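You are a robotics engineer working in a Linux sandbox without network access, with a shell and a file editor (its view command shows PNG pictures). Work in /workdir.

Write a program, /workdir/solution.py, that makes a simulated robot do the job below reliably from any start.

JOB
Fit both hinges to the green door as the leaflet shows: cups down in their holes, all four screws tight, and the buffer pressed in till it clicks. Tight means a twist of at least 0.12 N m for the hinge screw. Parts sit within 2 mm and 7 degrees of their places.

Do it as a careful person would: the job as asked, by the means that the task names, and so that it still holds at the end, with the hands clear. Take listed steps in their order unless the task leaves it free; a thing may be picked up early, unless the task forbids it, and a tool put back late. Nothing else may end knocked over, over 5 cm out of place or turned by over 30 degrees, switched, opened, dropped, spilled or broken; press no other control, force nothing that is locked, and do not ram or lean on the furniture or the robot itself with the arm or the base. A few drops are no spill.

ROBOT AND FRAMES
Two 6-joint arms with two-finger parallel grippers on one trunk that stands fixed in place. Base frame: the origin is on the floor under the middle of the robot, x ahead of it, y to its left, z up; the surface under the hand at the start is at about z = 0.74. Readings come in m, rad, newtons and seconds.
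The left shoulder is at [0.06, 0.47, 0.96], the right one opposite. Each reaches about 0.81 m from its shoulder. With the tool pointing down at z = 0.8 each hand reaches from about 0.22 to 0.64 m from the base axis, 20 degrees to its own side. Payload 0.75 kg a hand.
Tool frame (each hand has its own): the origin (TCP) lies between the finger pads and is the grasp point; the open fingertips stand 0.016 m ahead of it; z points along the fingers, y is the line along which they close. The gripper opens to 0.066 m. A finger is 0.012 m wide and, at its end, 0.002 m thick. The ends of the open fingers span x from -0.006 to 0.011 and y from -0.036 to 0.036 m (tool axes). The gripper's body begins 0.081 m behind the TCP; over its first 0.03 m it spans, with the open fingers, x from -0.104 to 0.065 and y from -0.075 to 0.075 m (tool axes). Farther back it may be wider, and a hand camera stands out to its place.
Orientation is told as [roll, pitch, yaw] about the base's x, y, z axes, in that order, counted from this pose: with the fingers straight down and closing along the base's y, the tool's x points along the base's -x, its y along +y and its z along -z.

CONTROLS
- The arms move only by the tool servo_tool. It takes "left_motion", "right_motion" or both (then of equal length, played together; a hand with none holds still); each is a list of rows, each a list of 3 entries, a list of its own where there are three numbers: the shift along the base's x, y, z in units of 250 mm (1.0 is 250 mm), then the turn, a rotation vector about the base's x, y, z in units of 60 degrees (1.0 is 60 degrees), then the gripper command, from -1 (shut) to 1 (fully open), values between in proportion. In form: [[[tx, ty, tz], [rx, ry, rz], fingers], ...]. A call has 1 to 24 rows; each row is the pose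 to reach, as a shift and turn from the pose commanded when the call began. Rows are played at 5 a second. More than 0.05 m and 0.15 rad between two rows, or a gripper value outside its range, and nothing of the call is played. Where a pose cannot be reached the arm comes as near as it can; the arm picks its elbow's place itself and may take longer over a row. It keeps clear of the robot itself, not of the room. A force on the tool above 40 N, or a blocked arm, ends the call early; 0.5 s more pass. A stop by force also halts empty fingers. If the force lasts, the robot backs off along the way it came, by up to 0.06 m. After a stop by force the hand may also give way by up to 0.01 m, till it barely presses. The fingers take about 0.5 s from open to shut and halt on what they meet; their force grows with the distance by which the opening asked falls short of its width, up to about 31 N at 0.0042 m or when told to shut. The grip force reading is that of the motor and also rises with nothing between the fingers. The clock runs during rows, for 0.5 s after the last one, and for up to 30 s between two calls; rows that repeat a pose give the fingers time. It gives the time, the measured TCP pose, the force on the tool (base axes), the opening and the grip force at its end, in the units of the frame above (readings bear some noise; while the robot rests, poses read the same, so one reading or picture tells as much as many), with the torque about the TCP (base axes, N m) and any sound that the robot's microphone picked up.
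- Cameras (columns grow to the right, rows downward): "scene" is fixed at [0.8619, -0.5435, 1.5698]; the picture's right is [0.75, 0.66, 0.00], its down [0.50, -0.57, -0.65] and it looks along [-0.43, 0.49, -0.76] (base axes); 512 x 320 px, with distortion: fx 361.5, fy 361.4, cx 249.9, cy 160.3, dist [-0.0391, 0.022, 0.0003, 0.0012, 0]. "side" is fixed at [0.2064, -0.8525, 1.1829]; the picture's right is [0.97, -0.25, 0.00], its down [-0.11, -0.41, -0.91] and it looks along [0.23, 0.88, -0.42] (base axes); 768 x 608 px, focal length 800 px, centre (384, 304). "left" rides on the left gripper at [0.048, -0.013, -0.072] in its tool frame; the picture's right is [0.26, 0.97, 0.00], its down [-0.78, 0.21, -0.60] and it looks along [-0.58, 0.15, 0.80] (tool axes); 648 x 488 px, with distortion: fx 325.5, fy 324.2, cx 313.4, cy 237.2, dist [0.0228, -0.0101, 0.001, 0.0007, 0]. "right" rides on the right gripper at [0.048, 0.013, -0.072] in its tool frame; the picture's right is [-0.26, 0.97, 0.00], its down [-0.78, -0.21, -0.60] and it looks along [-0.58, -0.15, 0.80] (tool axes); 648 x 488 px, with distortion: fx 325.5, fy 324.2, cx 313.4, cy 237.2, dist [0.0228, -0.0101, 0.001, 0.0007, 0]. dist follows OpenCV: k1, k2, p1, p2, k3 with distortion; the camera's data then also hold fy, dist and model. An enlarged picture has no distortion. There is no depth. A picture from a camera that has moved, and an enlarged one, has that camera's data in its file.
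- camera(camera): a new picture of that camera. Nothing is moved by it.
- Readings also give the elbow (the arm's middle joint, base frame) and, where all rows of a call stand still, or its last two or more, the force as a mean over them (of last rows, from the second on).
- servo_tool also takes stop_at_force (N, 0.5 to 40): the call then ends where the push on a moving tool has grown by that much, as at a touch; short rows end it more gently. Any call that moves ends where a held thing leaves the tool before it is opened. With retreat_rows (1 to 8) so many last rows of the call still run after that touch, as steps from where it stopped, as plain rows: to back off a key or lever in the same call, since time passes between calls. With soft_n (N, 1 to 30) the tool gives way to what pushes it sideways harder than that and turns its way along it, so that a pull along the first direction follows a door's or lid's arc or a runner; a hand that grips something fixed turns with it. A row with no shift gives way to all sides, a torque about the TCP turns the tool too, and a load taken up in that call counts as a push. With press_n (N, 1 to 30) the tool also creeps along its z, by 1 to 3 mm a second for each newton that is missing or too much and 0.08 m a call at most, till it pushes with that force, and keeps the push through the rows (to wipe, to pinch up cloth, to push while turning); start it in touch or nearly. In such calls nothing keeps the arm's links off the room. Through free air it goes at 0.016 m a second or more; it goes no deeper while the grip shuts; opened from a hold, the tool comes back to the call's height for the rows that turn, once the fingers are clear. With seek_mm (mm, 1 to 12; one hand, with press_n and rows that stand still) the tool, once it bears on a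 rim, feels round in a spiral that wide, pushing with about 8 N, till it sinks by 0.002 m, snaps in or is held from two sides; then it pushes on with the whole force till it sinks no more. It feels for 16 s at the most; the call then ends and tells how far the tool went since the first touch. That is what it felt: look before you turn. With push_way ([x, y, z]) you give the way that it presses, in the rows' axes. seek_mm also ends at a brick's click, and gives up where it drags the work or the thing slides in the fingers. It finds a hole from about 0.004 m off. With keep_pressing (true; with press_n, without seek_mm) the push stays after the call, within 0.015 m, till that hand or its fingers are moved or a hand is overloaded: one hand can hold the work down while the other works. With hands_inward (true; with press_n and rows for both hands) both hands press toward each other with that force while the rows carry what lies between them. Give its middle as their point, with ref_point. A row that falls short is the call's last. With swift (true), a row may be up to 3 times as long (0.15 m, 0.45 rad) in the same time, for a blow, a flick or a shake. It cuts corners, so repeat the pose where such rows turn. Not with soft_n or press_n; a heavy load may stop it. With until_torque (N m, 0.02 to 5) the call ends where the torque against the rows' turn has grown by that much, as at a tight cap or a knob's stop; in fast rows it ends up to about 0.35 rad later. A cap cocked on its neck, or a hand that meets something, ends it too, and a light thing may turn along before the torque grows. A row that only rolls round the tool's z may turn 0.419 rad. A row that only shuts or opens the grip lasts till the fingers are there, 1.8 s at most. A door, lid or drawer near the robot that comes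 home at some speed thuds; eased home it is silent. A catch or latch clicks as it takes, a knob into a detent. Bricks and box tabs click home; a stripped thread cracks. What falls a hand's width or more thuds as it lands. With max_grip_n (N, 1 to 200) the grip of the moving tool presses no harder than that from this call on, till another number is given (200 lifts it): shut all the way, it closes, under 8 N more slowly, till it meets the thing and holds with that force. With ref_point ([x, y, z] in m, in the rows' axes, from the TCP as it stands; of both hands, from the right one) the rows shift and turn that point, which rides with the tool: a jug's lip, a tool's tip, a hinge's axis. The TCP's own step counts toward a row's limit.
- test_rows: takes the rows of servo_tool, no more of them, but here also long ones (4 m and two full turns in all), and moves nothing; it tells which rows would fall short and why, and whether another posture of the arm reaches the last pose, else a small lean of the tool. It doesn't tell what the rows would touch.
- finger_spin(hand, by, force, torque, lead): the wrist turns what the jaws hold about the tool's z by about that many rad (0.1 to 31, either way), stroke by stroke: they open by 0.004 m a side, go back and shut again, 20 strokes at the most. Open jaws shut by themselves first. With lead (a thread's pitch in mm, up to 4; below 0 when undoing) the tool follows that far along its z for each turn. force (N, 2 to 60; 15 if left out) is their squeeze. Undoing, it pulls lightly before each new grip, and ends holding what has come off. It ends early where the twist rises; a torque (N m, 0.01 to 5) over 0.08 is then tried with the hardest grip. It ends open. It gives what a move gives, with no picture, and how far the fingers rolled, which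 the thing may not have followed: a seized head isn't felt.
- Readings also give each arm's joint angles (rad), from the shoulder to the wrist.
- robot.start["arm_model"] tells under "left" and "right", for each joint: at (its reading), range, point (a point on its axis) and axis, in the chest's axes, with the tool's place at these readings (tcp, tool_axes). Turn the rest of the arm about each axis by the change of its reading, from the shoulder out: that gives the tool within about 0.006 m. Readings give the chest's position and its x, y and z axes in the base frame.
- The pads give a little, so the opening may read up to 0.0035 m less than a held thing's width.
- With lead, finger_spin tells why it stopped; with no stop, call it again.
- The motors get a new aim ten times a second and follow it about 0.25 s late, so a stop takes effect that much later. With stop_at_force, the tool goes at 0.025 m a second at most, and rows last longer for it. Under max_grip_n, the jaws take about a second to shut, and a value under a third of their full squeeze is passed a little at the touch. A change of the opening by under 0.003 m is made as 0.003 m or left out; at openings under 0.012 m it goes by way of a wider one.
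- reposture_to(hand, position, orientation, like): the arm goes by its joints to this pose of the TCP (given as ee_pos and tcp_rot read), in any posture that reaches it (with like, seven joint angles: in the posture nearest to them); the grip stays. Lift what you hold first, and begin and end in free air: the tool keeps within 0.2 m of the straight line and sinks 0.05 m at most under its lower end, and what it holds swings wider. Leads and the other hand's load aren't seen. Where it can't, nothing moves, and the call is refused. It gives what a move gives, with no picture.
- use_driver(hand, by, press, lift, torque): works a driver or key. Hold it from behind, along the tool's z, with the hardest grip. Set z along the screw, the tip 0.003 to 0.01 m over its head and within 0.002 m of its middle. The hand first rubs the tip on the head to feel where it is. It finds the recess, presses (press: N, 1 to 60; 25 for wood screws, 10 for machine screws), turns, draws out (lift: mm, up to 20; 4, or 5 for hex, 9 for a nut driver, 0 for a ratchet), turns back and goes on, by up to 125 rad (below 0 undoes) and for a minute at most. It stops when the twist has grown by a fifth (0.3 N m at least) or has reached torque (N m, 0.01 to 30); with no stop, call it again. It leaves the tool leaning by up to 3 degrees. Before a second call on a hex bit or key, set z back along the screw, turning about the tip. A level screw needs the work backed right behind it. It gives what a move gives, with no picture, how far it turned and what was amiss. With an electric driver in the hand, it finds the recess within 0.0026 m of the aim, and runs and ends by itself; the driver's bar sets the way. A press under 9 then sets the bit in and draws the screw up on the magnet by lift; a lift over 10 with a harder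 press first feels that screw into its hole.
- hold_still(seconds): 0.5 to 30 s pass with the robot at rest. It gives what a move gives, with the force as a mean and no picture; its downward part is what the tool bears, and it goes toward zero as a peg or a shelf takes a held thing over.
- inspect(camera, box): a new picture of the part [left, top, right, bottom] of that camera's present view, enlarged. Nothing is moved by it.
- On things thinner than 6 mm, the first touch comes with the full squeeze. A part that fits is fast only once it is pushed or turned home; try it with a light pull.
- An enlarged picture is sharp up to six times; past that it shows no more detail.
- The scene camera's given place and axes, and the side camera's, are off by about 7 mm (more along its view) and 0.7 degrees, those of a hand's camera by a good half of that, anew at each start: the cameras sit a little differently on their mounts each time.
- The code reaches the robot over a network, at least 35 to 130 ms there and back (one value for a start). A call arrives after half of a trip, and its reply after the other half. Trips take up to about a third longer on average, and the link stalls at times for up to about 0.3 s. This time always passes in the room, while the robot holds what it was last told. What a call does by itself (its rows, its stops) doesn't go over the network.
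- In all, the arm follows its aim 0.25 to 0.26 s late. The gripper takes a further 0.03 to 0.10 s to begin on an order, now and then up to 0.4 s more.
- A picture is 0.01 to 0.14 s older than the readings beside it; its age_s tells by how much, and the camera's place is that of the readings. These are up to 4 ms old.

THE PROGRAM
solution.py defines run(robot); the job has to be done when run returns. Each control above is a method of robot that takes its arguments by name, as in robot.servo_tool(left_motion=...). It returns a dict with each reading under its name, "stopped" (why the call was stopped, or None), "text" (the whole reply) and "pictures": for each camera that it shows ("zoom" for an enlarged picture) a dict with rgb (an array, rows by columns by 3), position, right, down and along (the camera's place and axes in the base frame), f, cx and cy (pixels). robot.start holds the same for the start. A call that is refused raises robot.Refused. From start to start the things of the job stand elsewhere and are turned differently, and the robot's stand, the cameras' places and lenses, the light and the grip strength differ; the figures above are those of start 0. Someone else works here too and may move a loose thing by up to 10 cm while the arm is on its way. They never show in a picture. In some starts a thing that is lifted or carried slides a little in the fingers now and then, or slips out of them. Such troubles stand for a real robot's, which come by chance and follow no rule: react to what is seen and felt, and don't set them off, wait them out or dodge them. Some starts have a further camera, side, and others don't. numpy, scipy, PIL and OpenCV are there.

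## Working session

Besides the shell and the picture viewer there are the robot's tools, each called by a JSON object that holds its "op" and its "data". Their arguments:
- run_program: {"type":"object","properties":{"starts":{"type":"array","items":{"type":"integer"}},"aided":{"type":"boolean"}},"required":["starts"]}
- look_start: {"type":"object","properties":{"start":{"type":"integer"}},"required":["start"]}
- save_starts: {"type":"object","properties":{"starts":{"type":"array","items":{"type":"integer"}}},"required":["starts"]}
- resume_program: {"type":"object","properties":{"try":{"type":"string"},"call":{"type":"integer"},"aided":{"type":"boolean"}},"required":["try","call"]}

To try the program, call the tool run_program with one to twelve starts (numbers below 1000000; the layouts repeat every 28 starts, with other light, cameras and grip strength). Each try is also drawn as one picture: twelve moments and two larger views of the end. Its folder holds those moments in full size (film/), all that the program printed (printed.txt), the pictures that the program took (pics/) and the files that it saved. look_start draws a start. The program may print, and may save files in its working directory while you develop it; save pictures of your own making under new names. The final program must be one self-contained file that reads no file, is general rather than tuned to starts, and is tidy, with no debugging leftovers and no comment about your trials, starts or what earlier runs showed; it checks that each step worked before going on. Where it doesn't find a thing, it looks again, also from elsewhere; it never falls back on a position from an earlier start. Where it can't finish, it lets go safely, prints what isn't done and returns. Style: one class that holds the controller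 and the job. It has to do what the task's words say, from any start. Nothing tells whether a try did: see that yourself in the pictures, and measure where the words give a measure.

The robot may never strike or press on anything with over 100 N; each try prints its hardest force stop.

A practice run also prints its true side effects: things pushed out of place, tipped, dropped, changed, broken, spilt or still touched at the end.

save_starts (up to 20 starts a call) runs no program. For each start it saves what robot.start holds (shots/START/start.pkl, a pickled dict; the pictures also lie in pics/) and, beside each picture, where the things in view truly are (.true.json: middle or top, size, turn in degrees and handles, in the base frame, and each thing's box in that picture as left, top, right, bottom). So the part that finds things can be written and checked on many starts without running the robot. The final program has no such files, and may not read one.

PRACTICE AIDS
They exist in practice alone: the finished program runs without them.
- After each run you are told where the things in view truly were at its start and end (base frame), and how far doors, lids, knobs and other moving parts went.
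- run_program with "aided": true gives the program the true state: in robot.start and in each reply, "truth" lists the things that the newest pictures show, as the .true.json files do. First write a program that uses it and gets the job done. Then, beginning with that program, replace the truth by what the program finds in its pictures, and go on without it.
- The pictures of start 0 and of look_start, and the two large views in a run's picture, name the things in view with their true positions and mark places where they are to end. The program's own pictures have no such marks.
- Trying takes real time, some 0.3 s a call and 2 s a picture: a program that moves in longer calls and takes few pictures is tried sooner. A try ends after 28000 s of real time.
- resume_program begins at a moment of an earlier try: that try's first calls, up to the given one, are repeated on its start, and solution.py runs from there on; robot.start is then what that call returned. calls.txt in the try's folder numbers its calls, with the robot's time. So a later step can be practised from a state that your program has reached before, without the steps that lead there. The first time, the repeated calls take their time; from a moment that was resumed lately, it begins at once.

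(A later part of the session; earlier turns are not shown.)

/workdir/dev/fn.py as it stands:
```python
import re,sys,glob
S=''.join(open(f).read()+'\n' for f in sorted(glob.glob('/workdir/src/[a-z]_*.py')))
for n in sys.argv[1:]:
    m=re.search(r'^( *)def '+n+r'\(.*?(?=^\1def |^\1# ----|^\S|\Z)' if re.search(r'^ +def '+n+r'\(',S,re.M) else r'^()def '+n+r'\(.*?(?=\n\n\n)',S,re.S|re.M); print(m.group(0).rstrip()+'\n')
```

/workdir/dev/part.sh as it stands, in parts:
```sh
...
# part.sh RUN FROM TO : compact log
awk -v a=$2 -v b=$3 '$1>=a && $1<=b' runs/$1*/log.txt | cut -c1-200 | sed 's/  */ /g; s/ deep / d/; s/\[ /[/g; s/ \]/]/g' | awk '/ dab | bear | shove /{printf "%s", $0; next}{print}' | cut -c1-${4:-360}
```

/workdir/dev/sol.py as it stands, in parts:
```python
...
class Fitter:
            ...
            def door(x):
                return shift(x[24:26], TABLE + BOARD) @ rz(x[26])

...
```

```bash
cd /workdir; cat > dev/ins2.sh <<'EOF'
#!/bin/bash
# ins2.sh RUN FROM TO: compact insertion trace
awk -v a=$2 -v b=$3 '$1>=a && $1<=b' runs/$1*/log.txt | sed 's/  */ /g; s/\[ /[/g; s/ \]/]/g; s/^ //' | awk '
/ dab /{ if($NF!="0") printf "dab%s%s,%s ",$3,$4,$5; next}
/ hold /{h=sprintf("h%s %s %s %s|%s %s %s%s",($3=="True"?"":"?"),$7,$8,$9,$10,$11,$12,($13=="ROUGH"?" R":"")); next}
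/ door /{d=($8=="hinge")?"hinge "$9:""; next}
/ tip /{ $2=""; print h, d, $0; next}
/ grip /{print $1,$3,$4,$5,$7,$8,$9; next}
/STEP|FAIL|stands|seated|set down/{print substr($0,1,100)}' | sed 's/\[//g; s/\]//g; s/0\.\([0-9][0-9][0-9]*\),/.\1/g'
EOF
chmod +x dev/ins2.sh; dev/ins2.sh 066_start265 238 573 | cut -c1-150
```

```text
238 seated True 0.67 -0.3 -0.4 -0.1 0.8 1.3 -1.2 (.615 -.115 .789 -90.0, 0), (.614 0
238 STEP set screw 3 stand t=616 real=740
252 screw right rough 0.75 0. 0.67
dab0.0.1,0.4 dab1.32.1,2.5 276 set down
276 screw left fine 0.53 0. -0.85
dab0.1-0.3,-0.1 dab2.80.1,1.1 h -0.4 -3.9 0.|0.4 -0.1 -0.6 hinge -0.3 299  -14.1 0.3 0. (.588 .091 .767 4)
h -0.4 -4.3 -0.1|0.4 -0.1 -0.6 hinge 0.1 302  1.1 -0.1 5.2 (.604 .091 .772 5)
dab2.8-1.9,2.2 h -0.3 -4. -0.2|0.4 -0.1 -0.6 hinge -0.1 304  2.9 -1.9 2. (.606 .089 .769 5)
dab0.2-0.1,0.3 h 0.9 -26.5 -0.3|1.8 0.1 1.7 hinge -0.1 306  3.3 -0.6 -1.4 (.601 .091 .767 23)
310 stands False 0.01 0.2 -0. -0. -0.1 -0. (.597 .097 .763 86) pic 85
310 STEP see whether a screw is in its hole look_again t=768 real=961
313 stands False 0.00 0. -0. -0. -0. -0. (.597 .097 .763 86) pic 86
322 stands False 0.00 0. 0. 0. -0. 0. (.597 .097 .763 86) pic 89
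322 STEP set screw 3 stand t=800 real=996
327 screw left fine 0.53 0. -0.85
dab-0.6-0.3,0.3 dab1.2-0.4,1.3 h 1.5 0.5 -1.2|0.5 -0.2 0.6 hinge 0.1 348  -15.6 -0.1 0. (.587 .09 .767 7)
h 1.5 0.3 -1.4|0.5 -0.2 0.6 hinge -0.5 351  0.4 0.4 3. (.604 .091 .769 8)
dab-3.-4.4,-1. h 0.9 -22.9 -1.5|-0.7 -0. -0.7 hinge 16.7 353  -4.4 -5.8 1.6 (.603 .086 .769 39)
356 FAIL the screw left the fingers | ('stopped in row 11 (left hand): the held thing left the tool;
357 STEP fit hinge 2 fit_hinge t=887 real=1098
357 hinge left fine 0.82 0. -0.57
dab0.20.2,-1. dab1.3-0.4,-0.6 dab0.2-3.3,-0.4 dab1.4-0.3,-0.4 dab-0.9-0.4,-0.5 dab-0.21.7,-3.9 395 seated True 0.65 -0.5 -0.4 -0.1 0.7 1.2 -1. (.619 -
395 STEP set screw 3 stand t=950 real=1175
407 screw left fine 0.73 -0.16 -0.66
421 screw left rough 0.89 0. 0.45
dab0.40.8,-0.8 430 FAIL the screw left the fingers | ('stopped in row 3 (left hand): the held thing left the tool; 
431 STEP set screw 3 stand t=1027 real=1263
435 screw left rough 0.89 0. 0.45
dab0.90.4,0.1 dab0.5-1.1,-1.6 456 set down
456 screw left fine 0.6 0. -0.8
dab0.21.3,1.1 dab-0.71.2,1.1 dab1.7-1.6,-0.1 h 0.4 0.8 -0.6|-0.8 0.3 1. hinge 0.1 477  -16.3 -1.3 -0. (.593 .089 .767 1)
h 0.4 0.9 -0.6|-0.9 0.2 0.9 hinge -0.3 480  1.5 0.5 4.8 (.611 .091 .772 1)
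dab1.2-0.8,1.1 h -0.1 1.9 -0.2|-0.9 0.2 0.8 hinge -0.0 482  1.3 -1.2 1.2 (.61 .09 .768 2)
dab3.40.4,1.9 h? -0.1 1.9 -0.2|-0.9 0.2 0.8 hinge -2.9 484  None (.615 .089 .769 20)
dab-0.40.1,1.9 h? -0.1 1.9 -0.2|-0.9 0.2 0.8 hinge -1.3 486  None (.612 .085 .769 20)
dab0.-0.8,1.9 h? -0.1 1.9 -0.2|-0.9 0.2 0.8 hinge -1.5 488  None (.613 .083 .769 21)
dab1.9-0.5,1.9 504 set down
504 FAIL the screw does not find its hole | 
505 STEP set screw 3 stand t=1164 real=1457
505 screw left fine 0.6 0. -0.8
dab0.8-1.5,1.5 dab-0.6-0.3,1.6 dab0.72.3,0.1 h 2.4 -1.6 -1.7|-0.8 0. 0.5 hinge -2.2 525  -17.4 2.9 -0. (.595 .089 .767 1)
h 2.5 -1.2 -1.8|-0.9 0.1 0.4 hinge -1.5 528  1.6 -0.9 5.3 (.614 .086 .772 1)
dab0.10.1,-0.9 h 2.8 -0.6 -2.3|-1. 0.1 0.3 hinge -1.8 530  0. 0.1 -0.5 (.612 .087 .766 0)
534 stands True 0.84 -0.2 -0. -0.2 0.1 -0.5 (.612 .087 .766 0) pic 147
534 STEP set screw 1 stand t=1216 real=1541
534 screw right fine 0.73 0. -0.68
dab2.10.8,3.1 dab-0.10.2,3.1 dab0.23.5,-0. h -2.9 1. 0.2|-2.3 0.6 3.4 hinge 5.8 558  -18.9 3.7 -0. (.587 -.14 .767 1)
h -3.3 1.3 -0.|-2.4 0.6 3.3 hinge 6.7 560  -0.1 -0.7 4.2 (.606 -.144 .771 1)
dab-0.50.1,-3.3 572 set down
572 FAIL the screw does not find its hole | 
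573 STEP fit hinge 1 fit_hinge t=1296 real=1635
573 hinge right fine 0.82 0. -0.57
```

```bash
cd /workdir; cat > dev/t35.py <<'EOF'
import re,glob,sys
import numpy as np
V=lambda l,k=0: np.array(re.findall(r'\[([^\]]*)\]',l)[k].replace(',',' ').split(),float)
rows=[]
for f in sorted(sum([glob.glob(f'runs/{r}*/log.txt') for r in sys.argv[1:]],[])):
    L=open(f,errors='ignore').read().split('\n')
    for i,l in enumerate(L):
        if ' tip [' in l and V(l)[0]>-10 and V(l)[2]>2 and 'deep 0.0013' in L[i+1] and ' tip [' in ' '.join(L[i+2:i+6]) and 'deep 0 ' in ' '.join(L[i-4:i]):
            j=next(j for j in range(i+2,i+6) if ' tip [' in L[j])
            hold=lambda k: next(x for x in L[k::-1] if ' hold ' in x); door=lambda k: next(x for x in L[k::-1] if ' door ' in x)
            if 'hinge' not in door(i) or 'hinge' not in door(j): continue
            hg=lambda k: float(door(k).split('hinge')[1].split()[0])
            dabs=[x for x in L[i-6:i] if ' dab ' in x]
            rows.append(np.r_[V(l),V(dabs[-1]),V(L[i+1]),V(L[j])[:3],V(hold(j))[1]-V(hold(i))[1],hg(j)-hg(i),hg(i)])
R=np.array(rows); print(len(R))
n=lambda a:np.hypot(a[:,0],a[:,1])
for name,sel in (('z<4',R[:,2]<4),('4-5.5',(R[:,2]>=4)&(R[:,2]<5.5)),('z>5.5',R[:,2]>=5.5),('hover xy<1',n(R[:,3:5])<1),('hover xy>1',n(R[:,3:5])>=1),('all',R[:,2]>0)):
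    S=R[sel]; print(name,len(S),'hover miss %.1f'%np.median(n(S[:,3:5])),'dab miss med %.1f 90%% %.1f'%(np.median(n(S[:,6:8])),np.percentile(n(S[:,6:8]),90)),'in %.2f'%np.mean(S[:,11]<.7),'pivot>6 %.2f >15 %.2f'%(np.mean(abs(S[:,12])>6),np.mean(abs(S[:,12])>15)),'hinge>3 %.2f'%np.mean(abs(S[:,13])>3))
print('mean dab miss',R[:,6:9].mean(0).round(1),R[:,6:9].std(0).round(1))
print(R[np.argsort(-n(R[:,6:8]))[:16]].round(1))
EOF
python -c "
import numpy as np,sys; np.set_printoptions(linewidth=200,suppress=True); sys.argv=['','064','065','066']; exec(open('dev/t35.py').read())"
```

```text
85
z<4 22 hover miss 1.0 dab miss med 1.0 90% 2.6 in 0.55 pivot>6 0.23 >15 0.05 hinge>3 0.05
4-5.5 43 hover miss 1.1 dab miss med 0.8 90% 2.6 in 0.72 pivot>6 0.16 >15 0.00 hinge>3 0.09
z>5.5 20 hover miss 1.1 dab miss med 0.9 90% 3.6 in 0.70 pivot>6 0.35 >15 0.05 hinge>3 0.10
hover xy<1 39 hover miss 0.7 dab miss med 0.8 90% 2.4 in 0.72 pivot>6 0.23 >15 0.00 hinge>3 0.13
hover xy>1 46 hover miss 1.4 dab miss med 0.9 90% 3.2 in 0.63 pivot>6 0.22 >15 0.04 hinge>3 0.04
all 85 hover miss 1.1 dab miss med 0.8 90% 3.0 in 0.67 pivot>6 0.22 >15 0.02 hinge>3 0.08
mean dab miss [ 0.3 -0.2  0.1] [1.1 1.2 1.2]
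[[  0.4   0.4   3.    1.3   0.7  -2.4  -3.   -4.4  -1.   -4.4  -5.8   1.6 -23.2  17.2  -0.5]
 [ -1.4  -0.5   5.7  -0.4  -0.3   0.7  -0.8  -4.1   1.4   0.5  -4.9   1.1  -8.6   4.2  -0.9]
 [  0.8  -0.8   6.5   1.2  -1.    2.    3.9   0.6   2.    3.6   0.2   2.   -0.4   0.1   0.2]
 [  0.2   1.    4.    0.3   1.   -1.    0.2  -3.9   1.9   2.6  -4.9   1.1   0.4  -0.1   1.1]
 [  0.   -0.2   5.6   0.   -0.1   0.7  -1.2  -3.4  -0.   -2.3  -1.6   1.2   1.6  -0.6   0.2]
 [  1.1  -0.1   5.2   1.2   0.    0.4   2.8  -1.9   2.2   2.9  -1.9   2.    0.3  -0.2   0.1]
 [ -0.2  -1.6   4.2   0.7  -1.9  -0.6   3.3   0.4   2.3   2.9   0.3   2.1  -0.1   0.3   1.2]
 [ -0.1  -1.1   4.   -0.   -1.3  -0.2   3.   -0.4   3.1   4.   -0.5   2.9   0.    0.   -1.9]
 [  1.6  -3.2   7.8   2.1  -1.2   1.8   2.3   1.9   2.1   3.1   1.3   2.   -0.7   1.    1.4]
 [ -1.5   3.8   2.8  -0.4   3.5  -2.2   2.9   0.3   2.3   2.9   0.1   2.    0.    0.   -0.1]
 [ -1.    1.2   5.4   0.6   0.9   0.8  -1.9   1.8   0.1  -2.3   1.8   1.4  -0.8  -3.7   0.6]
 [  0.2   1.9   3.7   1.    0.9  -0.8  -0.1  -2.6   1.7   0.   -2.4   1.7  -0.4  -0.2  -1. ]
 [  1.8   2.3   4.5   0.5   0.5  -1.    2.1   1.3   3.7   4.5   1.7   3.9   1.4   4.8  -2.8]
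 [ -0.3   0.7   2.9  -0.2   0.9  -1.9   2.4  -0.4   2.1   2.1  -0.5   2.1   0.4  -0.1  -0.3]
 [ -0.8  -0.8   4.9  -0.4  -0.6   0.6  -0.8   2.2   0.2   0.6   1.6   0.1  -0.2  -2.7   5.5]
 [  0.2   0.1   4.7   0.6   0.4  -0.4  -0.5   2.2   1.8  -0.7   1.7   2.   -0.2   0.2  -1.9]]
```

```bash
cd /workdir && ls src && wc -l src/*.py && python dev/fn.py reachable make_room hoe free_places ease_grip
```

```text
a_geometry.py
b_shapes.py
c_vision.py
d_motion.py
e_look.py
f_handle.py
g_job.py
   271 src/a_geometry.py
   272 src/b_shapes.py
   300 src/c_vision.py
   269 src/d_motion.py
   478 src/e_look.py
   293 src/f_handle.py
   543 src/g_job.py
  2426 total
    def reachable(self, thing, far, removed, gripped, least):
        """Whether a grip, or a gripped hinge, gets at a thing with the door drawn so much nearer and some parts gone."""
        here = self.door.pose
        self.move_door(shift(-far, 0, 0) @ here)
        poses = stances(thing)[0] if gripped is thing else behind(thing)
        cost = self.grip_costs(gripped, poses, self.lift(gripped), self.obstacles(thing, *removed), least)[1]
        self.move_door(here)
        return np.isfinite(cost).any()

    def make_room(self, thing):
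        """Get at a part by the door's far edge: draw the door nearer, take a hinge out, or even hoe with that hinge."""
        spare = self.drawn[0] + OVERHANG
        draws = [0] + [min(far, spare) for far in (0.045, 0.09) if far < spare + 0.03]
        groups = [[*filter(None, [] if hinge.seat is None else self.screws_in(hinge.seat)), hinge]
                  for hinge in self.things if hinge.kind is HINGE and hinge is not thing]
        groups = [parts for parts in groups if not any(part.fast for part in parts)]
        remedies = [(far, [], thing) for far in draws[1:]] + [(far, parts, thing) for far in draws for parts in groups]
        if thing.kind.round and not self.on_door(carry(thing.pose, thing.kind.middle)):
            remedies += [(draws[-1], parts, parts[-1]) for parts in sorted(groups, key=len)]
        far, parts, gripped = next((remedy for least in (0.003, -0.003) for remedy in remedies
                                    if self.reachable(thing, *remedy, least)), (0, [], thing))
        if far:
            self.slide_door(lambda way: max(draws[1] + way[0], 0))
        elif parts:
            for part in parts:
                self.hoe(thing, part) if part is gripped else self.clear_away(part)
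            self.clear_away(thing)
        thing.stranded = far > 0 and not self.reachable(thing, 0, [], thing, 0.003)

    def hoe(self, thing, hinge):
        """Draw a small part over the table toward the arm, with the edge of a hinge's flange."""
        self.prepare(thing)
        arm, pose = self.bring(hinge, lambda: behind(thing), HINGE.lift)
        goal, point = pose @ inv(arm.grip.hold), carry(arm.grip.hold, BLADE)
        ways = np.outer(np.arange(0, 0.1, 0.01), pose[:3, 2] * LEVEL / norm(pose[:2, 2]))
        tools = np.array([[shift(way + 0.008 * UP) @ goal] for way in ways])
        free = np.isfinite(self.postures(arm, tools, self.balls(arm), self.obstacles(thing))[1]).cumprod().sum()
        if free < 5:
            raise RuntimeError(f"there is no room to draw the {thing.kind.name} nearer")
        self.settle(arm, shift(0, 0, 0.016) @ goal, point, tries=2)
        thing.lost = True
        self.dab(arm, goal, point, deep=0.004)
        self.plough(arm, self.tool(arm), point, ways[free - 2], 1)
        thing.pose = shift(ways[free - 3]) @ thing.pose
        self.rise(arm, HINGE.lift)

    def free_places(self, thing, attitude=None):
        """Poses in which a thing can be laid on the door, at rest or else in some attitude, and the risk of each."""
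        kind = thing.kind
        ways = [(kind.rests[k], risk) for k, risk in kind.places.items()] if attitude is None else [(attitude, 0)]
        if kind.round and attitude is None and thing.pose[2, 2] < -0.9:      # held by the stem, it cannot be laid quite flat
            ways += [(ry(100 * DEG), 0.5), (ry(np.pi), 1)]
        places, risk = map(np.array, zip(*((self.door.pose @ resting(kind, rz(angle) @ way, x, y, 0), risk)
                                           for x, y in SPOTS for angle in circle(16) for way, risk in ways)))
        hulls = spread(places, kind.hull)
        free = np.all([box_distance(hulls, *box).min(1) > 0.03 for box in self.obstacles(thing, self.door)], 0)
        return places[free], risk[free]

    def ease_grip(self, arm):
        """Hold a small thing only lightly from now on, lest it shoot off if it is squeezed out."""
        self.servo(arm, [arm.command], max_grip_n=LIGHTLY)
```

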